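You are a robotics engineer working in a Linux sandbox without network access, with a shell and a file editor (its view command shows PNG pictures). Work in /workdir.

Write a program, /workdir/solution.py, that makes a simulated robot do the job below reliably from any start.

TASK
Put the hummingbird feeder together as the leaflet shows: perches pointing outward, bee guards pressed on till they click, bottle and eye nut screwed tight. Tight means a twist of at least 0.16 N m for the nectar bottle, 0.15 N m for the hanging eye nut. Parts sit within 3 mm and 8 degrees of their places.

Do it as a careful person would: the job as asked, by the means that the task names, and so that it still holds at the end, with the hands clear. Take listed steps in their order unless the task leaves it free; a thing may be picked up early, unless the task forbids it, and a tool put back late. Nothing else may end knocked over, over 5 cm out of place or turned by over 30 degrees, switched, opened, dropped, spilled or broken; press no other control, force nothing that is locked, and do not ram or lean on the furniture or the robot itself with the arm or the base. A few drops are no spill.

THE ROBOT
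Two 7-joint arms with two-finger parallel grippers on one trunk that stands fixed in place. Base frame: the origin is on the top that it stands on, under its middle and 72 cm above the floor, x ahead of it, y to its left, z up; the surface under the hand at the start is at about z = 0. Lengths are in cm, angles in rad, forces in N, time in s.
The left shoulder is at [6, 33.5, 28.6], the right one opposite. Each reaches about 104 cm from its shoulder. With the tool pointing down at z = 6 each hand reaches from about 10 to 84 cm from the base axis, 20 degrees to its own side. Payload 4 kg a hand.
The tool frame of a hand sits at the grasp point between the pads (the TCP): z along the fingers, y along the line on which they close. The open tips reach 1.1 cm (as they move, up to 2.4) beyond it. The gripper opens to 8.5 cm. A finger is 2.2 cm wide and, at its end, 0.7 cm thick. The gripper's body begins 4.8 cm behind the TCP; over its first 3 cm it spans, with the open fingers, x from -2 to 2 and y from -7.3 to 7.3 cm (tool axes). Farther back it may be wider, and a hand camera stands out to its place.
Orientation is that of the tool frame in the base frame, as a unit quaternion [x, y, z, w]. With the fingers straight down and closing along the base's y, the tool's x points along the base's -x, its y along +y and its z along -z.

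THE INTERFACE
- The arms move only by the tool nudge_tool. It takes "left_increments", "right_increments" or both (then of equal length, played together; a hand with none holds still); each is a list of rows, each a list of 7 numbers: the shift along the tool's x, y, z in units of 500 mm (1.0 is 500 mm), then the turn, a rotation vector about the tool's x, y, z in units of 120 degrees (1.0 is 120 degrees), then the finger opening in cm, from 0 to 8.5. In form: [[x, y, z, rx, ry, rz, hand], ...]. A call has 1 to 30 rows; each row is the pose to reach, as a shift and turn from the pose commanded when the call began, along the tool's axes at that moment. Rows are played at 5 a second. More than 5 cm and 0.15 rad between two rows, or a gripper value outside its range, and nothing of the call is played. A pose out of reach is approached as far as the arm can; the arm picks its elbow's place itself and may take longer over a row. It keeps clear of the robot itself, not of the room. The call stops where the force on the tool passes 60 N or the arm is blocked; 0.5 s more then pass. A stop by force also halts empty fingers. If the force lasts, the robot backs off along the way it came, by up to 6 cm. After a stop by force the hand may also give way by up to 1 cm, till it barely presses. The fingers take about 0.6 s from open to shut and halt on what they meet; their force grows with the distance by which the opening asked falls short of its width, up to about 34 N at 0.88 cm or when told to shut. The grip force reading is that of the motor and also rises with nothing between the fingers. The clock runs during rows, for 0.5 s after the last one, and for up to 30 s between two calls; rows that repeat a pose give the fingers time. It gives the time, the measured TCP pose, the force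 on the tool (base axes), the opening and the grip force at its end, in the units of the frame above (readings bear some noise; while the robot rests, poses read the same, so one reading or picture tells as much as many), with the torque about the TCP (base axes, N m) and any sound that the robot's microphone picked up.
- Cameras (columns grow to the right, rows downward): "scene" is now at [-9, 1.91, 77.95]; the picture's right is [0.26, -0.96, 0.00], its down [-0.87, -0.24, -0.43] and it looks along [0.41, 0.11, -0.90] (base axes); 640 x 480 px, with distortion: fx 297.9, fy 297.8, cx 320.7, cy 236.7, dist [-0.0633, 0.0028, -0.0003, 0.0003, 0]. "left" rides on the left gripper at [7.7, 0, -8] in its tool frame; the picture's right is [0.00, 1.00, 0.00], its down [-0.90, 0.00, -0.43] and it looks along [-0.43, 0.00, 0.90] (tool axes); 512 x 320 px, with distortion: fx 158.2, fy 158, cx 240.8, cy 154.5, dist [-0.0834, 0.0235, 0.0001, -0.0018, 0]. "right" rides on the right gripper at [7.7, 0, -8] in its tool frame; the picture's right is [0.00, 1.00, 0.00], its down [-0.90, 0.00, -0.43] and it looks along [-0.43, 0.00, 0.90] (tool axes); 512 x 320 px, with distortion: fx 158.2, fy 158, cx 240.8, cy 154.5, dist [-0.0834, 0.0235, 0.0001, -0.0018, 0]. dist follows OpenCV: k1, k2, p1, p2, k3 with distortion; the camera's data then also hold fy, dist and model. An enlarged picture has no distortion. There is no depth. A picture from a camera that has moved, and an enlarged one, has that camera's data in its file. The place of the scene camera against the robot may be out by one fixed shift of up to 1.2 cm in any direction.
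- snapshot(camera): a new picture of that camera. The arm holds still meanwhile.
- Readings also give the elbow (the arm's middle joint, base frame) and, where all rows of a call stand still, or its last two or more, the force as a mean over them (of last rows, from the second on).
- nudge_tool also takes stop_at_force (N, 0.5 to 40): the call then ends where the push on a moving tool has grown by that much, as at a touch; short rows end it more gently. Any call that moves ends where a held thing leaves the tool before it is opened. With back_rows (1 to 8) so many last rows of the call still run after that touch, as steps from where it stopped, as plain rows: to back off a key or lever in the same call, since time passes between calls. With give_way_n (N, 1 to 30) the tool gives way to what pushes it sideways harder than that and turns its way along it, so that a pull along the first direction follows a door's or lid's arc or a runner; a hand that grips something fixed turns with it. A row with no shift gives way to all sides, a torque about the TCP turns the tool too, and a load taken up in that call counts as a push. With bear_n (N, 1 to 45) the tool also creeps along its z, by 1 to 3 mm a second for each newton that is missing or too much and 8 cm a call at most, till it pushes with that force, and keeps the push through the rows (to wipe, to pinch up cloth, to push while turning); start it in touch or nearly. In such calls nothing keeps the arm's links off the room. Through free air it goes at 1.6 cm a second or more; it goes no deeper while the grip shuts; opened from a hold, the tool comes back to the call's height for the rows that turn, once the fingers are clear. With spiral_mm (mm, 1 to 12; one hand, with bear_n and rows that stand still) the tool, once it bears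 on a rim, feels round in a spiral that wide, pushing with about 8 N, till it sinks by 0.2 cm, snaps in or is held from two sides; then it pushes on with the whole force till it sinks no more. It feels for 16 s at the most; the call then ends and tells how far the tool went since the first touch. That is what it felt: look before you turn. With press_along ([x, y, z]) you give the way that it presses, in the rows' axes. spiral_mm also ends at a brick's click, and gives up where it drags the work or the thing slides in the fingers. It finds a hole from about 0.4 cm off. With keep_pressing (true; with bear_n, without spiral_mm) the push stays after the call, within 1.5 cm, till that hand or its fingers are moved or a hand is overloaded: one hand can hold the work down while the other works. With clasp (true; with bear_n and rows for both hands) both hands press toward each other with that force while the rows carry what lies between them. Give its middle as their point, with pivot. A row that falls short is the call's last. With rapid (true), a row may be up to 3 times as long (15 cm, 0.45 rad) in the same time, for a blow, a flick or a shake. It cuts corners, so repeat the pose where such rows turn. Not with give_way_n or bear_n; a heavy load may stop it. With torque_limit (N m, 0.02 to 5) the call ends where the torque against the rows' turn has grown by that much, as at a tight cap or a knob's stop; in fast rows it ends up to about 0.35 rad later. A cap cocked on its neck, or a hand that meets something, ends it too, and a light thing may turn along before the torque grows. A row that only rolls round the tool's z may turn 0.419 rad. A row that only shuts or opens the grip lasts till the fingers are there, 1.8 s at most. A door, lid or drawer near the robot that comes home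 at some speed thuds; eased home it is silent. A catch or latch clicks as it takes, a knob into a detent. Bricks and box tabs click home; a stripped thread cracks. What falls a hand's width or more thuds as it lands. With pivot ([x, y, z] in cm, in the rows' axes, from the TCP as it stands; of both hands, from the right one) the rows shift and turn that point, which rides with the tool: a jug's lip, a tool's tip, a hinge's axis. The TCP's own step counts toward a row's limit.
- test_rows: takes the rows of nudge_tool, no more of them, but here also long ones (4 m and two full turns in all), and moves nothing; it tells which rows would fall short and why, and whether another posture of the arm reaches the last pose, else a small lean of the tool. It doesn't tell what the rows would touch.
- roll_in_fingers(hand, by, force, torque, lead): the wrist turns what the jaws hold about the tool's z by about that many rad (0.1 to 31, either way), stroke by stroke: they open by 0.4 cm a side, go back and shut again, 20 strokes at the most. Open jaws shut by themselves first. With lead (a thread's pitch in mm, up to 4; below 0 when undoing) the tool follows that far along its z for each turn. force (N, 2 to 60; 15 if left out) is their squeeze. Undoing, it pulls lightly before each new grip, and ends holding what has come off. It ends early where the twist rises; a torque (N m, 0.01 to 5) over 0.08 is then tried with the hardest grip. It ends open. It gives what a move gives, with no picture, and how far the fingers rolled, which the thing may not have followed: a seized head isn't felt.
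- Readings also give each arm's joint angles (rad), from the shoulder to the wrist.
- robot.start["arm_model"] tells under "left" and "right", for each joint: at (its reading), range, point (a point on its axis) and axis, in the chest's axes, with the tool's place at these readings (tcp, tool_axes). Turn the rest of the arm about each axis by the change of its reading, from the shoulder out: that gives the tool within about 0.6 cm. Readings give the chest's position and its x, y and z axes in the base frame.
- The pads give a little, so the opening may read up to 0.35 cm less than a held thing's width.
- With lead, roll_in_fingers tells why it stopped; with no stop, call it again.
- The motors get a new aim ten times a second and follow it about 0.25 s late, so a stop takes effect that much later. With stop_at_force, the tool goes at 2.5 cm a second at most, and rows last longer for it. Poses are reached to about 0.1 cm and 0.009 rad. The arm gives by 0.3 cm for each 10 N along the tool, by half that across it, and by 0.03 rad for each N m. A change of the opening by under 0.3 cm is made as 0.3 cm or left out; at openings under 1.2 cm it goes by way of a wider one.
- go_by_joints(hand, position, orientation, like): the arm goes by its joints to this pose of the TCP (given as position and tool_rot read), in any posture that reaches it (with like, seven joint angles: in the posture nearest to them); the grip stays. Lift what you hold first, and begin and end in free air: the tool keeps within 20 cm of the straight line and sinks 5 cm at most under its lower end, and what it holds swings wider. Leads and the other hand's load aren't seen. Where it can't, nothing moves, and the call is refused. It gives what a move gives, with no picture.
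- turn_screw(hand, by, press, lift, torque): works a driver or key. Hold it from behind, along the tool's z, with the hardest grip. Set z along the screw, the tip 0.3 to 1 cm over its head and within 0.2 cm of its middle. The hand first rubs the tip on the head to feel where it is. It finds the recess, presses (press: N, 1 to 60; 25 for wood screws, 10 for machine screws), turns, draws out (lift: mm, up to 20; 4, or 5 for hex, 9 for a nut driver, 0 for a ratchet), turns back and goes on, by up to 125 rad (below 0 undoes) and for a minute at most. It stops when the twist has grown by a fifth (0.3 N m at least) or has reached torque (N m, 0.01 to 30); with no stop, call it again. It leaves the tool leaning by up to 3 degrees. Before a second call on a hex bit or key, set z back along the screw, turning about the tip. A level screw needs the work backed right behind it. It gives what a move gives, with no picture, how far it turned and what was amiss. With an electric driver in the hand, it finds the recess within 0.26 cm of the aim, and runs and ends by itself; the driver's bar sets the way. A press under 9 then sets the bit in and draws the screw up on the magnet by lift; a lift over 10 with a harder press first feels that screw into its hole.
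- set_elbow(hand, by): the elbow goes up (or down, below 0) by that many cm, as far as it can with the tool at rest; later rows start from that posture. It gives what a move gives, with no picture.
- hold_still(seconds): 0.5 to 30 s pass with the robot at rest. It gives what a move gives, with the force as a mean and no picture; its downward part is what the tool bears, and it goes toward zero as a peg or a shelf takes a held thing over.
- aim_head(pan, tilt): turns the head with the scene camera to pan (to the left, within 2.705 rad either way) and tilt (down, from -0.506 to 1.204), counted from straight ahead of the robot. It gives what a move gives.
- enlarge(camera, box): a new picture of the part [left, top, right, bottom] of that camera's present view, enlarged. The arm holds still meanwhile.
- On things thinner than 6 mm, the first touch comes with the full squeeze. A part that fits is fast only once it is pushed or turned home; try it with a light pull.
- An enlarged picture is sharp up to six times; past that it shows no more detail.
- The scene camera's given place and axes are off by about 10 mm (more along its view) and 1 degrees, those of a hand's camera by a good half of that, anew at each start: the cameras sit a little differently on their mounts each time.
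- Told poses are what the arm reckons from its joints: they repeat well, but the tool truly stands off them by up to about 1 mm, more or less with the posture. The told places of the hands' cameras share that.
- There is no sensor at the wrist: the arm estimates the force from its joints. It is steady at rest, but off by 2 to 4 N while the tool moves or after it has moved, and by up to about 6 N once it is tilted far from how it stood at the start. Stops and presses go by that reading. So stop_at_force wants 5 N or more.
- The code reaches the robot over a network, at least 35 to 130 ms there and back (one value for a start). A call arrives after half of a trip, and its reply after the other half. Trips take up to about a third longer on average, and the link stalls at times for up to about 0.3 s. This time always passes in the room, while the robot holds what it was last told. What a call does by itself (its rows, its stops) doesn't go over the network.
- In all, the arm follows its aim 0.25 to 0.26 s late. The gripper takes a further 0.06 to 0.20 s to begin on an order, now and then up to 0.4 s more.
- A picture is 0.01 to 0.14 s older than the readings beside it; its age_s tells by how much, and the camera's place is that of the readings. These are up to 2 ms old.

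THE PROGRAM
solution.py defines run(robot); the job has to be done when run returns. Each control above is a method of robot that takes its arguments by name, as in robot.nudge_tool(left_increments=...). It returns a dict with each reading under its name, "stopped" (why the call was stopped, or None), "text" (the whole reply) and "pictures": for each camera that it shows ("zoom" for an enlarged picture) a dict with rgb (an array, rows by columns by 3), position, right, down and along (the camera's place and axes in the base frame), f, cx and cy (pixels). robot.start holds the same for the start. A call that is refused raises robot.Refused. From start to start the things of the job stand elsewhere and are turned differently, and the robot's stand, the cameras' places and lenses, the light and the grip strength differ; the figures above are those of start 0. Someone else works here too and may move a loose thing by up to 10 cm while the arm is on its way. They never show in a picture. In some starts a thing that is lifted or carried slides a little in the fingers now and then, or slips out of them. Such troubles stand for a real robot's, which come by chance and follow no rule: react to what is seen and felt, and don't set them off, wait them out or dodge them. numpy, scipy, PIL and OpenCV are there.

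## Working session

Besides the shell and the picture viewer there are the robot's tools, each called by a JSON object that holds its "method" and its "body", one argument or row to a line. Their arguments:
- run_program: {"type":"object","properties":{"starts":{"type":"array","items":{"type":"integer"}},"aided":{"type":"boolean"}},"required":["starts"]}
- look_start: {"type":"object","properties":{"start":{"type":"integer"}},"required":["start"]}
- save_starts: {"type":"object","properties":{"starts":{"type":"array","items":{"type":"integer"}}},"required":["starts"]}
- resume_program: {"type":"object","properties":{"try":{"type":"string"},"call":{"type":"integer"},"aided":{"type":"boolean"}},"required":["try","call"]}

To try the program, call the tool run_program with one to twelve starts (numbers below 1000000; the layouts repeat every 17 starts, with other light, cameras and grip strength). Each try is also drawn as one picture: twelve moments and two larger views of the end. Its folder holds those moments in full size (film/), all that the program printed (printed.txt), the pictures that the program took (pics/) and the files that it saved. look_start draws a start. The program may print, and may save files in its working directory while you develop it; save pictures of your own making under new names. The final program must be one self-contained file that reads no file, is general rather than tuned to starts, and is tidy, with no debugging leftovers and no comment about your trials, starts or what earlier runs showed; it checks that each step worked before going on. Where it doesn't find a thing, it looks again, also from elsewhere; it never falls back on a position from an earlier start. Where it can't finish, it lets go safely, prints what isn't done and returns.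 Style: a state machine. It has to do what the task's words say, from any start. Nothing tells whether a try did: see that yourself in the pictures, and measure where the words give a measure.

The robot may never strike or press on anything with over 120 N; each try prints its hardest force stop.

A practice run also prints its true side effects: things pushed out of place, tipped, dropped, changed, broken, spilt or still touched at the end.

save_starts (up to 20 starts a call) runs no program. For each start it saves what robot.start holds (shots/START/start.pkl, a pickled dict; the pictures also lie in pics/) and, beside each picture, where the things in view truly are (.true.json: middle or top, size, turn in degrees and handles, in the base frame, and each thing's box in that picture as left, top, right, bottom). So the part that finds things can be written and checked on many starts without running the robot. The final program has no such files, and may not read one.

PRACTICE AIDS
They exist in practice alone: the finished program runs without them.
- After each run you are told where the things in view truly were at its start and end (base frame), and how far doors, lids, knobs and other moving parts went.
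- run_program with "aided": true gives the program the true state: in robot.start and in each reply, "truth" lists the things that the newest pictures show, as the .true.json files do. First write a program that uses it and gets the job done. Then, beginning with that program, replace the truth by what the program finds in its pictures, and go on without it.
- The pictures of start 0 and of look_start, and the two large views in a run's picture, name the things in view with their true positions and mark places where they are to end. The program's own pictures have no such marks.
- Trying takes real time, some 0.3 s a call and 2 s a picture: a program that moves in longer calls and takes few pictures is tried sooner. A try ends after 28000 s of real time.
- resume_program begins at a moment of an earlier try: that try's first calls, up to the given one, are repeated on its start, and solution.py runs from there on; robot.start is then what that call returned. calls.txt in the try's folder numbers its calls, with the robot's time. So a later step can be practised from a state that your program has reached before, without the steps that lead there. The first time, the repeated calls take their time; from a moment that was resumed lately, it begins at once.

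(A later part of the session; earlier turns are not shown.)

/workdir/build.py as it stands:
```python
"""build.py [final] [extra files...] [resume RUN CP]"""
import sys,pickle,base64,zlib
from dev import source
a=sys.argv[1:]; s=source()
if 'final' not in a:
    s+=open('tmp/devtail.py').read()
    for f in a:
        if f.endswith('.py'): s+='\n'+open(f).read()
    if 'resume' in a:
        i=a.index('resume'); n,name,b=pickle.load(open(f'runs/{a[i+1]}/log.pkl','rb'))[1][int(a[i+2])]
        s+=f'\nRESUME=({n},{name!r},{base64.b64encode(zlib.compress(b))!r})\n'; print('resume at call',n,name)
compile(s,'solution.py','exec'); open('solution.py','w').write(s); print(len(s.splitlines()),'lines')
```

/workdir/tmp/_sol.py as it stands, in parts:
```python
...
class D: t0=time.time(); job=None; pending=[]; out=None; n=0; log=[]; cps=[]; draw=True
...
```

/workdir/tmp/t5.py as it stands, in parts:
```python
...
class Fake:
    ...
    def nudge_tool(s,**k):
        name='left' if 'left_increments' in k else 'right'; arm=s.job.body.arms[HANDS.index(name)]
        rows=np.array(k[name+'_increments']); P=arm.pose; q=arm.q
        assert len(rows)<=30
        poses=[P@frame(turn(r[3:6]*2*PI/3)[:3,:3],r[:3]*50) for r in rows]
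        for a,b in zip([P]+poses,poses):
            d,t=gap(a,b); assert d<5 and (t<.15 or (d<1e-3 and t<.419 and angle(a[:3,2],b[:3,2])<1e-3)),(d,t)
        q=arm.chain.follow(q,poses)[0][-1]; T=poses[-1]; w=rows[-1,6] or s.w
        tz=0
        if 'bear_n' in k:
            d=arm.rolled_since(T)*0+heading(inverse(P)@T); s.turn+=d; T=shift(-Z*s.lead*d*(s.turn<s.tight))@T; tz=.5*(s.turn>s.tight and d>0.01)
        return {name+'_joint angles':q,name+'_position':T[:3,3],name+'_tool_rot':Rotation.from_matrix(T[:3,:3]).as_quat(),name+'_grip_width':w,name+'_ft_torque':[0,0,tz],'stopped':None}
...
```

```bash
cd /workdir && sed -i 's/d=arm.rolled_since(T)\*0+heading(inverse(P)@T)/d=sum(heading(inverse(a)@b) for a,b in zip([P]+poses,poses))/' tmp/t5.py; export OMP_NUM_THREADS=1; timeout 550 python tmp/t5.py 2>&1 | cut -c1-150 | tail -32
```

```text
    gauge -0.80
    release at [ 0.   0.  -0.3]
verify
screw
     0 stroke 3.97/3.97 turned 4.0 z 2.69 tcp [52.63 -5.47 15.58] q7 -1.16 idle 0.00 w 5.5 False
     0 stroke 3.14/3.14 turned 7.1 z 2.54 tcp [52.63 -5.47 15.43] q7 -1.16 idle 0.00 w 5.5 False
     0 stroke 3.14/3.14 turned 10.3 z 2.39 tcp [52.63 -5.47 15.28] q7 -1.15 idle 0.00 w 5.5 False
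     0 stroke 3.14/3.14 turned 13.4 z 2.24 tcp [52.63 -5.47 15.13] q7 -1.14 idle 0.00 w 5.5 False
     0 stroke 3.14/3.14 turned 16.5 z 2.09 tcp [52.63 -5.47 14.98] q7 -1.13 idle 0.00 w 5.5 False
     0 twist 0.50
     0 stroke 2.59/3.14 turned 19.1 z 1.98 tcp [52.63 -5.47 14.89] q7 -0.64 idle 0.00 w 5.5 True
tick
choose
insert
    thread True 4.50 [0.   0.   0.31] [0, 0, 0, 0, 0]
    release at [0.   0.   0.31]
verify
screw
     0 stroke 4.20/4.20 turned 8.7 z 17.99 tcp [53.18 -4.62 22.24] q7 -1.02 idle 0.00 w 0.5 False
     0 stroke 3.14/3.14 turned 11.8 z 17.92 tcp [53.18 -4.62 22.05] q7 -1.01 idle 0.00 w 0.5 False
     0 stroke 3.14/3.14 turned 15.0 z 17.84 tcp [53.18 -4.62 21.98] q7 -1.00 idle 0.00 w 0.5 False
     0 stroke 3.14/3.14 turned 18.1 z 17.77 tcp [53.18 -4.62 21.9 ] q7 -1.00 idle 0.00 w 0.5 False
     0 stroke 3.14/3.14 turned 21.3 z 17.69 tcp [53.18 -4.62 21.83] q7 -0.99 idle 0.00 w 0.5 False
     0 stroke 3.14/3.14 turned 24.4 z 17.62 tcp [53.18 -4.62 21.75] q7 -0.99 idle 0.00 w 0.5 False
     0 stroke 3.14/3.14 turned 27.5 z 17.54 tcp [53.18 -4.62 21.68] q7 -0.98 idle 0.00 w 0.5 False
     0 stroke 3.14/3.14 turned 30.7 z 17.47 tcp [53.18 -4.62 21.6 ] q7 -0.98 idle 0.00 w 0.5 False
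     0 stroke 3.14/3.14 turned 33.8 z 17.39 tcp [53.18 -4.62 21.53] q7 -0.97 idle 0.00 w 0.5 False
     0 stroke 3.14/3.14 turned 37.0 z 17.32 tcp [53.18 -4.62 21.45] q7 -0.96 idle 0.00 w 0.5 False
     0 twist 0.50
     0 stroke 2.18/3.14 turned 39.2 z 17.28 tcp [53.18 -4.62 21.42] q7 -0.10 idle 0.00 w 0.5 True
tick
choose
```

```bash
cd /workdir && cat > tmp/x6.py <<'EOF'
def setup(job):
    D.limit=3200; D.wall=5300; D.most=12
EOF
python build.py tmp/x6.py && cp -r src tmp/src_016
```

```text
2942 lines
```

{"method": "run_program", "body": {
  "starts": [63,64,65,66,67,69,71,72,74,75,76,77]
}}

```text
start 63: the program ran to its end; ended at 1878 s after 997 calls; force stops 0; side effects: none; picture: runs/016_start63/film.png
truly, at the start (base frame, cm): feeder basin middle [51.4, 6.5, 2.0], turned 180.0 degrees; basin cover middle [88.1, -2.7, 0.7], turned -90.0 degrees; feeder flower middle [35.1, 0.3, 0.5], turned 12.0 degrees; feeder perch middle [74.1, 7.1, 0.7], turned 104.0 degrees; feeder flower middle [23.0, -7.8, 0.5], turned -162.0 degrees; feeder perch middle [70.2, -5.3, 0.7], turned 23.0 degrees; feeder flower middle [34.0, -11.7, 0.5], turned -141.0 degrees; feeder perch middle [58.2, 22.3, 0.7], turned 32.0 degrees; feeder flower middle [36.4, 8.0, 0.5], turned -127.0 degrees; feeder perch middle [92.3, -4.3, 1.1], turned -113.0 degrees; feeder flower middle [15.8, 7.0, 0.5], turned 65.0 degrees; feeder perch middle [66.6, 2.4, 0.7], turned 142.0 degrees; ant moat middle [45.8, 24.9, 1.1], turned 114.0 degrees; bee guard middle [53.7, -10.7, 0.8], turned -117.0 degrees; bee guard middle [33.7, 15.8, 0.8], turned 19.0 degrees; bee guard middle [13.1, -16.5, 0.8], turned 158.0 degrees
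truly, at the end (base frame, cm): feeder basin middle [49.2, 7.1, 2.0], turned 157.0 degrees; basin cover middle [49.8, 6.9, 2.7], turned -131.0 degrees; feeder flower middle [52.3, 2.9, 2.9], turned 31.0 degrees; feeder perch middle [50.7, 16.5, 1.8], turned 85.0 degrees; feeder flower middle [45.4, 8.8, 2.9], turned 103.0 degrees; feeder perch middle [54.8, -1.5, 1.8], turned -59.0 degrees; feeder flower middle [54.2, 7.9, 2.9], turned 177.0 degrees; feeder perch middle [43.4, -0.5, 1.8], turned -131.0 degrees; feeder flower middle [46.6, 3.1, 2.9], turned -113.0 degrees; feeder perch middle [59.3, 8.9, 1.8], turned 13.0 degrees; feeder flower middle [50.2, 11.6, 2.9], turned 102.0 degrees; feeder perch middle [40.9, 10.7, 1.8], turned 157.0 degrees; ant moat middle [49.8, 6.8, 16.3], turned 115.0 degrees; bee guard middle [46.7, 3.3, 4.2], turned -131.0 degrees; bee guard middle [50.2, 11.5, 4.2], turned -6.0 degrees; bee guard middle [52.2, 2.8, 4.2], turned 166.0 degrees
Trouble: the flower has moved in the fingers
Trouble: the flower slipped out of the fingers
Trouble: the grip on the flower is not as planned
Trouble: the left arm was stopped on its way: stopped (left hand): the held thing left the tool; th
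LIMIT

start 64: the program ran to its end; ended at 2130 s after 1084 calls; force stops 0; side effects: none; picture: runs/016_start64/film.png
truly, at the start (base frame, cm): feeder basin middle [49.3, -6.4, 2.0], turned -1.0 degrees; basin cover middle [28.8, 3.9, 0.7], turned 28.0 degrees; feeder flower middle [75.7, -29.2, 0.5], turned -23.0 degrees; feeder perch middle [40.3, -22.9, 0.7], turned -130.0 degrees; feeder flower middle [62.2, -30.8, 0.5], turned 3.0 degrees; feeder perch middle [5.5, -20.6, 0.7], turned -9.0 degrees; feeder flower middle [77.2, -14.9, 0.5], turned 89.0 degrees; feeder perch middle [30.5, -4.5, 0.8], turned 178.0 degrees; feeder flower middle [91.2, -23.7, 0.5], turned -153.0 degrees; feeder perch middle [28.6, -19.0, 0.7], turned 146.0 degrees; feeder flower middle [61.2, -21.3, 0.5], turned -176.0 degrees; feeder perch middle [21.3, 9.6, 0.7], turned 166.0 degrees; ant moat middle [67.8, 1.0, 1.1], turned 61.0 degrees; bee guard middle [42.0, 14.9, 0.8], turned 170.0 degrees; bee guard middle [38.2, -12.1, 0.8], turned -159.0 degrees; bee guard middle [48.2, 6.9, 0.8], turned 147.0 degrees
truly, at the end (base frame, cm): feeder basin middle [49.4, -5.2, 2.0], turned -18.0 degrees; basin cover middle [48.7, -5.0, 2.7], turned 126.0 degrees; feeder flower middle [53.4, -6.5, 2.9], turned -4.0 degrees; feeder perch middle [39.5, -8.0, 1.8], turned -162.0 degrees; feeder flower middle [46.2, -1.2, 2.9], turned -1.0 degrees; feeder perch middle [48.7, -14.7, 1.8], turned -90.0 degrees; feeder flower middle [51.6, -1.1, 2.9], turned 72.0 degrees; feeder perch middle [43.1, 2.9, 1.8], turned 126.0 degrees; feeder flower middle [44.2, -6.4, 2.9], turned 145.0 degrees; feeder perch middle [58.0, -8.1, 1.8], turned -18.0 degrees;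 feeder flower middle [48.6, -9.7, 2.9], turned 146.0 degrees; feeder perch middle [54.5, 2.8, 1.8], turned 54.0 degrees; ant moat middle [48.8, -5.0, 16.3], turned 72.0 degrees; bee guard middle [51.5, -1.2, 4.2], turned 144.0 degrees; bee guard middle [48.7, -9.7, 4.2], turned 179.0 degrees; bee guard middle [53.2, -6.5, 4.2], turned 115.0 degrees
Trouble: the right arm was stopped on its way: stopped (right hand): the held thing left the tool; 
Trouble: the eye nut slipped out of the fingers
Trouble: the eye nut slipped out of the fingers
Trouble: the eye nut slipped out of the fingers
LIMIT

start 65: the program ran to its end; ended at 1765 s after 896 calls; force stops 0; side effects: none; picture: runs/016_start65/film.png
truly, at the start (base frame, cm): feeder basin middle [29.5, -12.8, 2.0], turned -91.0 degrees; basin cover middle [38.0, 12.6, 0.7], turned -95.0 degrees; feeder flower middle [30.9, -25.4, 0.5], turned -4.0 degrees; feeder perch middle [46.3, 4.6, 1.3], turned 31.0 degrees; feeder flower middle [12.9, -8.0, 0.5], turned 7.0 degrees; feeder perch middle [41.5, 15.7, 1.1], turned -11.0 degrees; feeder flower middle [10.7, -60.2, 0.5], turned -138.0 degrees; feeder perch middle [18.9, 36.3, 0.7], turned -164.0 degrees; feeder flower middle [27.0, -54.1, 0.5], turned -116.0 degrees; feeder perch middle [35.1, 32.6, 0.7], turned 0.0 degrees; feeder flower middle [22.3, -44.3, 0.5], turned 128.0 degrees; feeder perch middle [16.6, 7.9, 0.7], turned -8.0 degrees; ant moat middle [36.5, -33.2, 1.1], turned -36.0 degrees; bee guard middle [31.9, 0.2, 0.8], turned -72.0 degrees; bee guard middle [49.9, -32.1, 0.8], turned -22.0 degrees; bee guard middle [47.4, -49.3, 0.8], turned -149.0 degrees
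truly, at the end (base frame, cm): feeder basin middle [29.6, -12.4, 2.0], turned -109.0 degrees; basin cover middle [29.9, -11.7, 2.7], turned -108.0 degrees; feeder flower middle [28.6, -7.4, 2.9], turned -18.0 degrees; feeder perch middle [37.8, -6.1, 1.8], turned 35.0 degrees; feeder flower middle [25.4, -11.8, 2.9], turned -13.0 degrees; feeder perch middle [40.4, -12.7, 1.3], turned -6.0 degrees; feeder flower middle [33.8, -9.1, 2.9], turned -16.0 degrees; feeder perch middle [18.9, 36.3, 0.7], turned -164.0 degrees; feeder flower middle [28.3, -16.0, 2.9], turned 124.0 degrees; feeder perch middle [35.1, 32.6, 0.7], turned 0.0 degrees; feeder flower middle [33.4, -14.6, 2.9], turned -170.0 degrees; feeder perch middle [16.6, 7.9, 0.7], turned -8.0 degrees; ant moat middle [36.5, -33.2, 1.1], turned -36.0 degrees; bee guard middle [28.4, -7.3, 4.2], turned -72.0 degrees; bee guard middle [28.4, -16.2, 4.2], turned -18.0 degrees; bee guard middle [33.7, -9.1, 4.2], turned -145.0 degrees
Trouble: the flower has moved in the fingers
Trouble: the flower has moved in the fingers
Trouble: the flower does not go onto its seat
Trouble: the flower has moved in the fingers
Trouble: the flower does not go onto its seat
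Trouble: the flower has moved in the fingers
Trouble: the flower does not go onto its seat
Trouble: the flower has moved in the fingers
LIMIT

start 66: the program ran to its end; ended at 1156 s after 440 calls; force stops 0; side effects: none; picture: runs/016_start66/film.png
truly, at the start (base frame, cm): feeder basin middle [20.2, 8.1, 2.0], turned 92.0 degrees; basin cover middle [42.0, 40.2, 0.7], turned -83.0 degrees; feeder flower middle [35.6, -11.9, 0.5], turned 164.0 degrees; feeder perch middle [44.7, 18.7, 0.7], turned -116.0 degrees; feeder flower middle [49.2, -28.9, 0.5], turned -146.0 degrees; feeder perch middle [37.2, 44.4, 0.7], turned 157.0 degrees; feeder flower middle [6.5, -24.9, 0.5], turned -28.0 degrees; feeder perch middle [28.9, 32.5, 0.7], turned -172.0 degrees; feeder flower middle [41.4, -31.4, 0.5], turned 48.0 degrees; feeder perch middle [17.5, 46.5, 1.1], turned 55.0 degrees; feeder flower middle [39.7, -38.9, 0.5], turned -174.0 degrees; ant moat middle [38.3, 24.5, 1.1], turned -85.0 degrees; bee guard middle [44.4, 12.8, 0.8], turned -2.0 degrees; bee guard middle [42.2, 3.6, 0.8], turned -176.0 degrees; bee guard middle [32.0, -2.2, 0.8], turned -18.0 degrees; bee guard middle [13.9, -8.2, 0.8], turned -163.0 degrees
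truly, at the end (base frame, cm): feeder basin middle [16.9, 8.4, 2.0], turned 57.0 degrees; basin cover middle [16.6, 7.9, 2.7], turned -160.0 degrees; feeder flower middle [18.4, -2.9, 0.5], turned 106.0 degrees; feeder perch middle [44.7, 18.7, 0.7], turned -116.0 degrees; feeder flower middle [49.2, -28.9, 0.5], turned -146.0 degrees; feeder perch middle [55.9, -2.9, 0.7], turned 135.0 degrees; feeder flower middle [19.3, 4.4, 2.9], turned -108.0 degrees; feeder perch middle [28.9, 32.5, 0.7], turned -172.0 degrees; feeder flower middle [41.4, -31.4, 0.5], turned 48.0 degrees; feeder perch middle [17.5, 46.5, 1.1], turned 55.0 degrees; feeder flower middle [39.7, -38.9, 0.5], turned -174.0 degrees; feeder perch middle [13.7, 61.1, 0.7], turned 147.0 degrees; ant moat middle [38.3, 24.5, 1.1], turned -85.0 degrees; bee guard middle [44.4, 12.8, 0.8], turned -2.0 degrees; bee guard middle [42.2, 3.6, 0.8], turned -176.0 degrees; bee guard middle [32.0, -2.2, 0.8], turned -18.0 degrees
Trouble: the flower slipped out of the fingers
Trouble: the grip on the flower is not as planned
Trouble: the fingers did not get to the flower
Trouble: the grip on the flower is not as planned
Trouble: the grip on the flower is not as planned
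Trouble: the right arm finds no way to its goal
Trouble: the grip on the flower is not as planned
Trouble: the feeder is not to be found
Trouble: the feeder is not to be found
Trouble: the feeder is not to be found
Trouble: the feeder is not to be found
Trouble: the feeder is not to be found
Not done: flower, flower, flower, bee guard, bee guard, bee guard, bee guard, bee guard, perch, perch, perch, perch, perch, bottle, ant moat, eye nut

start 67: the program ran to its end; ended at 1434 s after 654 calls; force stops 0; side effects: none; picture: runs/016_start67/film.png
truly, at the start (base frame, cm): feeder basin middle [63.9, -2.5, 2.0], turned -79.0 degrees; basin cover middle [83.9, -1.7, 0.7], turned -5.0 degrees; feeder flower middle [35.1, -14.9, 0.5], turned -81.0 degrees; feeder perch middle [71.2, 21.9, 0.7], turned 179.0 degrees; feeder flower middle [31.8, -20.9, 0.5], turned -116.0 degrees; feeder perch middle [60.7, 17.2, 0.7], turned -95.0 degrees; feeder flower middle [35.9, -3.8, 0.5], turned -92.0 degrees; feeder perch middle [90.3, -2.2, 0.7], turned -2.0 degrees; feeder flower middle [18.0, 11.7, 0.5], turned -74.0 degrees; feeder perch middle [54.5, 23.0, 0.7], turned 89.0 degrees; feeder flower middle [34.2, 22.5, 0.5], turned -31.0 degrees; feeder perch middle [86.7, 5.5, 1.3], turned 169.0 degrees; ant moat middle [38.9, 9.3, 1.1], turned 12.0 degrees; bee guard middle [5.8, 11.3, 0.8], turned -26.0 degrees; bee guard middle [17.6, 29.8, 0.8], turned -109.0 degrees; bee guard middle [42.5, 3.3, 0.8], turned 15.0 degrees
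truly, at the end (base frame, cm): feeder basin middle [63.7, -1.4, 2.0], turned -83.0 degrees; basin cover middle [63.7, -0.9, 2.7], turned -11.0 degrees; feeder flower middle [68.3, -1.9, 2.9], turned -65.0 degrees; feeder perch middle [71.2, 21.9, 0.7], turned 179.0 degrees; feeder flower middle [64.0, -5.5, 2.9], turned -138.0 degrees; feeder perch middle [60.7, 17.2, 0.7], turned -95.0 degrees; feeder flower middle [59.5, -3.0, 2.9], turned -64.0 degrees; feeder perch middle [41.2, -3.1, 0.7], turned 1.0 degrees; feeder flower middle [65.9, 3.2, 2.9], turned -65.0 degrees; feeder perch middle [54.5, 23.0, 0.7], turned 89.0 degrees; feeder flower middle [60.6, 2.6, 2.9], turned 8.0 degrees; feeder perch middle [39.4, 24.3, 1.1], turned -128.0 degrees; ant moat middle [38.9, 9.3, 1.1], turned 12.0 degrees; bee guard middle [64.2, -5.4, 4.2], turned -37.0 degrees; bee guard middle [17.6, 29.8, 0.8], turned -109.0 degrees; bee guard middle [65.9, 3.3, 4.2], turned 17.0 degrees
Trouble: zero-size array to reduction operation minimum which has no identity
Trouble: zero-size array to reduction operation minimum which has no identity
Trouble: zero-size array to reduction operation minimum which has no identity
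Not done: bee guard, perch, perch, perch, perch, perch, bottle, ant moat, eye nut

start 69: the program ran to its end; ended at 2123 s after 1040 calls; force stops 0; side effects: none; picture: runs/016_start69/film.png
truly, at the start (base frame, cm): feeder basin middle [29.0, 16.6, 2.0], turned -89.0 degrees; basin cover middle [38.5, 36.4, 0.7], turned 161.0 degrees; feeder flower middle [20.8, -36.3, 0.5], turned -106.0 degrees; feeder perch middle [32.9, 50.7, 0.7], turned 99.0 degrees; feeder flower middle [10.9, -13.3, 0.5], turned -49.0 degrees; feeder perch middle [14.2, 32.2, 0.7], turned 147.0 degrees; feeder flower middle [58.3, 0.6, 0.5], turned 148.0 degrees; feeder perch middle [47.9, 27.0, 0.7], turned 21.0 degrees; feeder flower middle [43.4, -26.2, 0.5], turned -180.0 degrees; feeder perch middle [36.9, 28.7, 0.9], turned -69.0 degrees; feeder flower middle [17.1, -21.7, 0.5], turned -30.0 degrees; feeder perch middle [29.3, 37.4, 0.7], turned 77.0 degrees; ant moat middle [45.1, 5.5, 1.1], turned 88.0 degrees; bee guard middle [8.3, 3.7, 0.8], turned 172.0 degrees; bee guard middle [34.4, -4.0, 0.8], turned 62.0 degrees; bee guard middle [28.7, -20.3, 0.8], turned -73.0 degrees
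truly, at the end (base frame, cm): feeder basin middle [28.3, 17.8, 2.0], turned -101.0 degrees; basin cover middle [28.4, 18.3, 2.7], turned 115.0 degrees; feeder flower middle [27.6, 13.6, 2.9], turned -81.0 degrees; feeder perch middle [26.6, 8.8, 1.8], turned -101.0 degrees; feeder flower middle [32.6, 15.9, 2.9], turned -84.0 degrees; feeder perch middle [24.3, 27.2, 1.8], turned 115.0 degrees; feeder flower middle [26.3, 22.6, 2.9], turned -156.0 degrees; feeder perch middle [37.0, 13.7, 1.8], turned -29.0 degrees; feeder flower middle [23.8, 17.9, 2.9], turned 62.0 degrees; feeder perch middle [18.8, 17.2, 1.8], turned -173.0 degrees; feeder flower middle [32.1, 21.6, 2.9], turned -12.0 degrees; feeder perch middle [35.6, 25.0, 1.8], turned 43.0 degrees; ant moat middle [28.4, 18.4, 16.3], turned 84.0 degrees; bee guard middle [26.5, 22.6, 4.2], turned 162.0 degrees; bee guard middle [27.6, 13.8, 4.2], turned 80.0 degrees; bee guard middle [23.8, 17.8, 4.2], turned -83.0 degrees
Trouble: the bee guard has moved in the fingers
Trouble: the right arm was stopped on its way: stopped (right hand): the held thing left the tool; 
Trouble: the left arm was stopped on its way: stopped in row 21 (left hand): the held thing left th
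Trouble: the right arm was stopped on its way: stopped (right hand): the held thing left the tool; 
LIMIT

start 71: the program ran to its end; ended at 1939 s after 1011 calls; force stops 0; side effects: none; picture: runs/016_start71/film.png
truly, at the start (base frame, cm): feeder basin middle [53.3, 3.3, 2.0], turned 175.0 degrees; basin cover middle [78.6, 1.6, 0.7], turned 88.0 degrees; feeder flower middle [35.7, 9.7, 0.5], turned -117.0 degrees; feeder perch middle [80.7, 26.3, 0.7], turned 111.0 degrees; feeder flower middle [15.8, 10.6, 0.5], turned 60.0 degrees; feeder perch middle [77.2, 17.0, 1.3], turned -34.0 degrees; feeder flower middle [1.7, 25.8, 0.5], turned -179.0 degrees; feeder perch middle [102.4, 20.8, 0.7], turned 38.0 degrees; feeder flower middle [33.0, 22.3, 0.5], turned 29.0 degrees; feeder perch middle [74.0, 6.3, 0.8], turned -40.0 degrees; feeder flower middle [39.0, 1.8, 0.5], turned 95.0 degrees; feeder perch middle [89.0, 25.2, 1.8], turned 23.0 degrees; ant moat middle [14.3, 23.0, 1.1], turned 8.0 degrees; bee guard middle [67.0, 1.9, 0.8], turned -145.0 degrees; bee guard middle [35.6, -5.6, 0.8], turned -140.0 degrees; bee guard middle [51.6, -16.4, 0.8], turned -119.0 degrees
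truly, at the end (base frame, cm): feeder basin middle [55.8, 2.8, 2.0], turned 163.0 degrees; basin cover middle [56.3, 2.7, 2.7], turned 91.0 degrees; feeder flower middle [56.3, 7.2, 2.9], turned -107.0 degrees; feeder perch middle [56.2, 12.3, 1.8], turned 91.0 degrees; feeder flower middle [61.0, 4.2, 2.9], turned 36.0 degrees; feeder perch middle [62.2, -5.2, 1.8], turned -53.0 degrees; feeder flower middle [53.5, -1.2, 2.9], turned -176.0 degrees; feeder perch middle [47.1, 5.5, 1.8], turned 163.0 degrees; feeder flower middle [59.3, -1.0, 2.9], turned 36.0 degrees; feeder perch middle [50.8, -5.3, 1.8], turned -125.0 degrees; feeder flower middle [51.8, 4.2, 2.9], turned 104.0 degrees; feeder perch middle [65.6, 5.8, 1.8], turned 19.0 degrees; ant moat middle [56.4, 2.6, 16.3], turned 9.0 degrees; bee guard middle [60.8, 4.1, 4.2], turned -164.0 degrees; bee guard middle [51.9, 4.0, 4.2], turned -152.0 degrees; bee guard middle [56.3, 7.3, 4.2], turned -134.0 degrees
Trouble: the grip on the flower is not as planned
Trouble: the flower has moved in the fingers
Trouble: the flower has moved in the fingers
Trouble: the eye nut could not be screwed tight
Trouble: the eye nut could not be screwed tight
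LIMIT

start 72: the program ran to its end; ended at 1902 s after 755 calls; force stops 0; side effects: none; picture: runs/016_start72/film.png
truly, at the start (base frame, cm): feeder basin middle [53.3, -5.6, 2.0], turned 11.0 degrees; basin cover middle [85.9, -6.9, 0.7], turned 85.0 degrees; feeder flower middle [40.8, 17.4, 0.5], turned 4.0 degrees; feeder perch middle [80.9, 16.8, 1.1], turned 15.0 degrees; feeder flower middle [46.8, 10.5, 0.5], turned -44.0 degrees; feeder perch middle [83.7, -1.0, 0.8], turned -112.0 degrees; feeder flower middle [24.7, 29.6, 0.5], turned 171.0 degrees; feeder perch middle [48.9, 21.0, 0.7], turned 66.0 degrees; feeder flower middle [33.9, 6.7, 0.5], turned 3.0 degrees; feeder perch middle [83.3, 20.9, 0.7], turned -19.0 degrees; feeder flower middle [17.0, 22.5, 0.5], turned -117.0 degrees; feeder perch middle [99.2, 7.5, 0.7], turned 12.0 degrees; ant moat middle [26.0, 19.5, 1.1], turned 17.0 degrees; bee guard middle [16.5, -9.0, 0.8], turned -145.0 degrees; bee guard middle [3.7, 13.6, 0.8], turned -48.0 degrees; bee guard middle [54.1, 11.8, 0.8], turned 98.0 degrees
truly, at the end (base frame, cm): feeder basin middle [54.1, -5.4, 2.0], turned 11.0 degrees; basin cover middle [53.5, -5.5, 2.7], turned 83.0 degrees; feeder flower middle [50.4, -8.8, 2.9], turned 29.0 degrees; feeder perch middle [80.9, 16.8, 1.1], turned 15.0 degrees; feeder flower middle [54.1, -1.0, 2.9], turned -42.0 degrees; feeder perch middle [29.1, 12.0, 0.7], turned -178.0 degrees; feeder flower middle [58.0, -4.4, 2.9], turned 101.0 degrees; feeder perch middle [48.9, 21.0, 0.7], turned 66.0 degrees; feeder flower middle [55.8, -9.5, 2.9], turned 29.0 degrees; feeder perch middle [83.3, 20.9, 0.7], turned -19.0 degrees; feeder flower middle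 [49.1, -3.7, 2.9], turned -113.0 degrees; feeder perch middle [99.2, 7.5, 0.7], turned 12.0 degrees; ant moat middle [26.0, 19.5, 1.1], turned 17.0 degrees; bee guard middle [54.0, -0.9, 4.2], turned -141.0 degrees; bee guard middle [57.1, -7.2, 3.2], turned 88.0 degrees; bee guard middle [58.1, -4.6, 4.2], turned 101.0 degrees
Trouble: the flower has moved in the fingers
Trouble: the right arm was stopped on its way: None
Trouble: the bee guard slipped out of the fingers
Not done: bee guard, perch, perch, perch, perch, perch, bottle, ant moat, eye nut

start 74: the program ran to its end; ended at 1894 s after 923 calls; force stops 0; side effects: none; picture: runs/016_start74/film.png
truly, at the start (base frame, cm): feeder basin middle [28.4, 18.5, 2.0], turned -91.0 degrees; basin cover middle [37.7, 55.6, 0.7], turned 90.0 degrees; feeder flower middle [23.2, -24.0, 0.5], turned -67.0 degrees; feeder perch middle [29.3, 37.4, 1.1], turned 71.0 degrees; feeder flower middle [14.5, 26.5, 0.5], turned -160.0 degrees; feeder perch middle [17.3, 14.9, 0.7], turned -23.0 degrees; feeder flower middle [36.3, 1.7, 0.5], turned -164.0 degrees; feeder flower middle [28.4, -34.0, 0.5], turned 162.0 degrees; feeder perch middle [36.9, 40.0, 0.7], turned 123.0 degrees; feeder flower middle [48.8, -14.2, 0.5], turned -73.0 degrees; feeder perch middle [21.2, 51.0, 1.6], turned -40.0 degrees; ant moat middle [42.4, 18.4, 1.1], turned -145.0 degrees; bee guard middle [30.9, 29.5, 0.8], turned 167.0 degrees; bee guard middle [31.8, 6.7, 0.8], turned 170.0 degrees; bee guard middle [16.6, -19.7, 0.8], turned -48.0 degrees; bee guard middle [21.8, -3.9, 0.8], turned -163.0 degrees
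truly, at the end (base frame, cm): feeder basin middle [26.9, 20.4, 2.0], turned -104.0 degrees; basin cover middle [27.0, 21.0, 2.7], turned 113.0 degrees; feeder flower middle [25.9, 16.2, 2.9], turned -84.0 degrees; feeder perch middle [34.4, 27.3, 1.8], turned 40.0 degrees; feeder flower middle [25.1, 25.2, 2.9], turned -158.0 degrees; feeder perch middle [35.3, 15.9, 1.8], turned -32.0 degrees; feeder flower middle [30.9, 18.4, 2.9], turned -159.0 degrees; feeder perch middle [17.3, 20.3, 1.8], turned -175.0 degrees; feeder flower middle [22.2, 20.5, 2.9], turned -160.0 degrees; feeder perch middle [24.8, 11.6, 1.8], turned -104.0 degrees; feeder flower middle [30.6, 23.8, 2.9], turned -87.0 degrees; feeder perch middle [23.3, 30.0, 1.8], turned 114.0 degrees; ant moat middle [27.0, 21.0, 16.3], turned -148.0 degrees; bee guard middle [25.2, 25.4, 4.2], turned 155.0 degrees; bee guard middle [31.0, 18.6, 4.2], turned 163.0 degrees; bee guard middle [30.6, 24.1, 4.2], turned -50.0 degrees
Trouble: zero-size array to reduction operation minimum which has no identity
Trouble: zero-size array to reduction operation minimum which has no identity
Trouble: zero-size array to reduction operation minimum which has no identity
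Trouble: zero-size array to reduction operation minimum which has no identity
Trouble: the grip on the eye nut is not as planned
Trouble: the eye nut could not be screwed tight
Trouble: the eye nut could not be screwed tight
Trouble: the eye nut could not be screwed tight
Trouble: the eye nut could not be screwed tight
LIMIT

start 75: the program ran to its end; ended at 1972 s after 966 calls; force stops 0; side effects: none; picture: runs/016_start75/film.png
truly, at the start (base frame, cm): feeder basin middle [34.9, 21.5, 2.0], turned 143.0 degrees; basin cover middle [59.1, 30.3, 0.7], turned 78.0 degrees; feeder flower middle [28.6, 37.4, 0.5], turned -81.0 degrees; feeder perch middle [52.8, 60.0, 0.7], turned -157.0 degrees; feeder flower middle [14.1, 7.1, 0.5], turned -19.0 degrees; feeder perch middle [35.2, 48.2, 0.7], turned 125.0 degrees; feeder flower middle [34.3, -3.1, 0.5], turned -173.0 degrees; feeder perch middle [59.7, 45.8, 0.7], turned -93.0 degrees; feeder flower middle [24.5, 29.6, 0.5], turned -54.0 degrees; feeder perch middle [66.7, 30.0, 0.9], turned -36.0 degrees; feeder flower middle [-15.2, 2.0, 0.5], turned -111.0 degrees; feeder perch middle [57.3, 30.9, 1.5], turned 47.0 degrees; ant moat middle [0.0, 22.2, 1.1], turned 179.0 degrees; bee guard middle [10.5, 22.0, 0.8], turned -137.0 degrees; bee guard middle [46.4, 15.3, 0.8], turned 166.0 degrees; bee guard middle [2.8, 10.8, 0.8], turned 28.0 degrees
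truly, at the end (base frame, cm): feeder basin middle [35.4, 22.7, 2.0], turned 125.0 degrees; basin cover middle [35.7, 22.2, 2.7], turned 53.0 degrees; feeder flower middle [33.1, 25.9, 2.9], turned -70.0 degrees; feeder perch middle [26.4, 19.5, 1.8], turned -163.0 degrees; feeder flower middle [40.2, 20.5, 2.9], turned -73.0 degrees; feeder perch middle [41.6, 29.9, 1.8], turned 53.0 degrees; feeder flower middle [31.1, 21.0, 2.9], turned 144.0 degrees; feeder perch middle [30.2, 30.2, 1.8], turned 125.0 degrees; feeder flower middle [35.6, 17.4, 2.9], turned -72.0 degrees; feeder perch middle [35.5, 12.5, 1.8], turned -91.0 degrees; feeder flower middle [38.6, 25.7, 2.9], turned -75.0 degrees; feeder perch middle [44.9, 18.9, 1.8], turned -19.0 degrees; ant moat middle [35.8, 22.2, 16.3], turned -173.0 degrees; bee guard middle [40.2, 20.6, 4.2], turned -155.0 degrees; bee guard middle [33.1, 26.1, 4.2], turned 170.0 degrees; bee guard middle [38.6, 25.9, 4.2], turned 6.0 degrees
Trouble: zero-size array to reduction operation minimum which has no identity
Trouble: the left arm was stopped on its way: stopped (left hand): the held thing left the tool; th
Trouble: the eye nut could not be screwed tight
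Trouble: the eye nut could not be screwed tight
Trouble: the eye nut could not be screwed tight
Trouble: the eye nut could not be screwed tight
Trouble: the eye nut could not be screwed tight
LIMIT

start 76: the program ran to its end; ended at 1995 s after 976 calls; force stops 0; side effects: none; picture: runs/016_start76/film.png
truly, at the start (base frame, cm): feeder basin middle [51.4, 6.5, 2.0], turned 180.0 degrees; basin cover middle [92.9, -1.4, 0.7], turned 5.0 degrees; feeder flower middle [37.1, 7.4, 0.5], turned 39.0 degrees; feeder perch middle [66.3, 4.9, 0.7], turned 150.0 degrees; feeder flower middle [51.6, 24.0, 0.5], turned 61.0 degrees; feeder perch middle [66.1, 25.4, 0.7], turned -51.0 degrees; feeder flower middle [45.5, 28.2, 0.5], turned -93.0 degrees; feeder perch middle [61.3, -7.0, 0.7], turned 59.0 degrees; feeder flower middle [32.0, -16.6, 0.5], turned -118.0 degrees; feeder perch middle [77.3, -1.2, 0.7], turned -122.0 degrees; feeder flower middle [13.1, 12.5, 0.5], turned 156.0 degrees; feeder perch middle [102.2, 14.3, 0.7], turned 76.0 degrees; ant moat middle [28.3, 1.2, 1.1], turned -45.0 degrees; bee guard middle [64.9, 15.6, 0.8], turned 104.0 degrees; bee guard middle [30.5, -6.1, 0.8], turned 23.0 degrees; bee guard middle [34.7, -3.0, 0.8], turned -55.0 degrees
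truly, at the end (base frame, cm): feeder basin middle [53.6, 9.4, 2.0], turned 174.0 degrees; basin cover middle [54.3, 9.3, 2.7], turned 30.0 degrees; feeder flower middle [57.8, 6.2, 2.9], turned 45.0 degrees; feeder perch middle [44.6, 10.4, 1.8], turned 174.0 degrees; feeder flower middle [53.4, 14.0, 2.9], turned 48.0 degrees; feeder perch middle [61.4, 2.7, 1.8], turned -42.0 degrees; feeder flower middle [49.6, 9.7, 2.9], turned -97.0 degrees; feeder perch middle [62.7, 14.1, 1.8], turned 30.0 degrees; feeder flower middle [52.3, 4.9, 2.9], turned -96.0 degrees; feeder perch middle [50.2, 0.4, 1.8], turned -114.0 degrees; feeder flower middle [58.2, 11.8, 2.9], turned 120.0 degrees; feeder perch middle [52.3, 18.8, 1.8], turned 102.0 degrees; ant moat middle [54.3, 9.3, 16.3], turned -58.0 degrees; bee guard middle [53.3, 13.9, 4.2], turned 102.0 degrees; bee guard middle [52.3, 5.0, 4.2], turned 20.0 degrees; bee guard middle [58.3, 11.6, 4.2], turned -60.0 degrees
Trouble: the right arm was stopped on its way: stopped (right hand): the held thing left the tool; 
Trouble: the right arm was stopped on its way: stopped (right hand): the held thing left the tool; 
Trouble: the left arm was stopped on its way: stopped (left hand): the held thing left the tool; th
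LIMIT

start 77: the program ran to its end; ended at 2122 s after 1086 calls; force stops 0; side effects: none; picture: runs/016_start77/film.png
truly, at the start (base frame, cm): feeder basin middle [51.6, 4.7, 2.0], turned -10.0 degrees; basin cover middle [71.6, -3.1, 0.7], turned 101.0 degrees; feeder flower middle [15.5, 11.9, 0.5], turned -56.0 degrees; feeder perch middle [77.0, 16.4, 0.7], turned -153.0 degrees; feeder flower middle [5.6, 18.1, 0.5], turned 106.0 degrees; feeder perch middle [44.7, 23.9, 0.7], turned 149.0 degrees; feeder flower middle [20.7, -18.6, 0.5], turned -47.0 degrees; feeder perch middle [86.9, 1.4, 0.7], turned 126.0 degrees; feeder flower middle [32.7, 4.0, 0.5], turned -83.0 degrees; feeder perch middle [87.9, 23.5, 1.9], turned -168.0 degrees; feeder flower middle [37.3, 12.2, 0.5], turned 73.0 degrees; feeder perch middle [103.8, 14.8, 0.7], turned 50.0 degrees; ant moat middle [38.4, 23.8, 1.1], turned -109.0 degrees; bee guard middle [28.1, -1.9, 0.8], turned -95.0 degrees; bee guard middle [49.1, -11.4, 0.8], turned -99.0 degrees; bee guard middle [28.0, 12.3, 0.8], turned 74.0 degrees
truly, at the end (base frame, cm): feeder basin middle [53.3, 6.0, 2.0], turned -29.0 degrees; basin cover middle [52.8, 6.3, 2.7], turned 115.0 degrees; feeder flower middle [52.1, 1.6, 2.9], turned -12.0 degrees; feeder perch middle [51.0, -3.3, 1.8], turned -101.0 degrees; feeder flower middle [50.9, 10.6, 2.9], turned 63.0 degrees; feeder perch middle [43.1, 5.0, 1.8], turned -173.0 degrees; feeder flower middle [57.0, 3.8, 2.9], turned -81.0 degrees; feeder perch middle [48.6, 15.0, 1.8], turned 115.0 degrees; feeder flower middle [48.2, 5.5, 2.9], turned -85.0 degrees; feeder perch middle [61.3, 1.6, 1.8], turned -29.0 degrees; feeder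 flower middle [56.3, 9.6, 2.9], turned 62.0 degrees; feeder perch middle [59.8, 12.9, 1.8], turned 43.0 degrees; ant moat middle [52.8, 6.2, 16.3], turned -104.0 degrees; bee guard middle [50.8, 10.5, 4.2], turned -110.0 degrees; bee guard middle [56.2, 9.5, 4.2], turned -93.0 degrees; bee guard middle [48.1, 5.7, 4.2], turned 53.0 degrees
Trouble: the flower has moved in the fingers
Trouble: the flower has moved in the fingers
Trouble: the flower has moved in the fingers
Trouble: the flower has moved in the fingers
LIMIT
```

```bash
cd /workdir; for s in 63 64 65 66 67 69 71 72 74 75 76 77; do echo "== $s: $(grep '^\[' runs/016_start$s/log.txt | tail -2 | cut -c1-70 | tr '\n' '|')"; done; grep -h -A14 "Traceback" runs/016_start67/log.txt | head -24 | cut -c1-160
```

```text
== 63: [241] #927 t=1695 cpu=379 w=4329 screw |[242] #997 t=1878 cpu=385 w=5627 end |
== 64: [270] #1010 t=1939 cpu=456 w=4839 screw |[271] #1084 t=2130 cpu=463 w=5971 end |
== 65: [217] #887 t=1735 cpu=299 w=5289 insert |[218] #896 t=1765 cpu=300 w=5449 end |
== 66: [131] #434 t=1134 cpu=348 w=2376 give_up |[132] #440 t=1156 cpu=349 w=2409 end |
== 67: [219] #653 t=1429 cpu=267 w=2893 give_up |[220] #654 t=1434 cpu=268 w=2899 end |
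== 69: [252] #964 t=1917 cpu=408 w=5034 screw |[253] #1038 t=2123 cpu=414 w=6280 end |
== 71: [251] #982 t=1869 cpu=393 w=4951 screw |[252] #1011 t=1939 cpu=397 w=5338 end |
== 72: [243] #753 t=1876 cpu=721 w=4345 give_up |[244] #754 t=1902 cpu=721 w=4391 end |
== 74: [224] #899 t=1830 cpu=395 w=4995 screw |[225] #923 t=1894 cpu=398 w=5351 end |
== 75: [244] #951 t=1939 cpu=404 w=5259 screw |[245] #965 t=1972 cpu=407 w=5384 end |
== 76: [253] #967 t=1976 cpu=415 w=5280 insert |[254] #976 t=1995 cpu=418 w=5342 end |
== 77: [252] #994 t=1909 cpu=363 w=5140 screw |[253] #1086 t=2122 cpu=370 w=6363 end |
TROUBLE Traceback (most recent call last):
  File "solution.py", line 2919, in devrun
    try: state=state()
               ~~~~~^^
  File "solution.py", line 2349, in search
    self.look_about(spot, radius, self.arms_for(spot), self.looks_at(spot))
    ~~~~~~~~~~~~~~~^^^^^^^^^^^^^^^^^^^^^^^^^^^^^^^^^^^^^^^^^^^^^^^^^^^^^^^^
  File "solution.py", line 2354, in look_about
    arm = self.face(point, arms, earlier, besides)
  File "solution.py", line 2233, in face
    if self.pilot.face(arm, point, earlier, besides):
       ~~~~~~~~~~~~~~~^^^^^^^^^^^^^^^^^^^^^^^^^^^^^^
  File "solution.py", line 1980, in face
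    self.park(arm.other)
    ~~~~~~~~~^^^^^^^^^^^
--
TROUBLE Traceback (most recent call last):
  File "solution.py", line 2919, in devrun
    try: state=state()
               ~~~~~^^
  File "solution.py", line 2335, in resurvey
    self.pilot.park(arm)
    ~~~~~~~~~~~~~~~^^^^^
  File "solution.py", line 1972, in park
```

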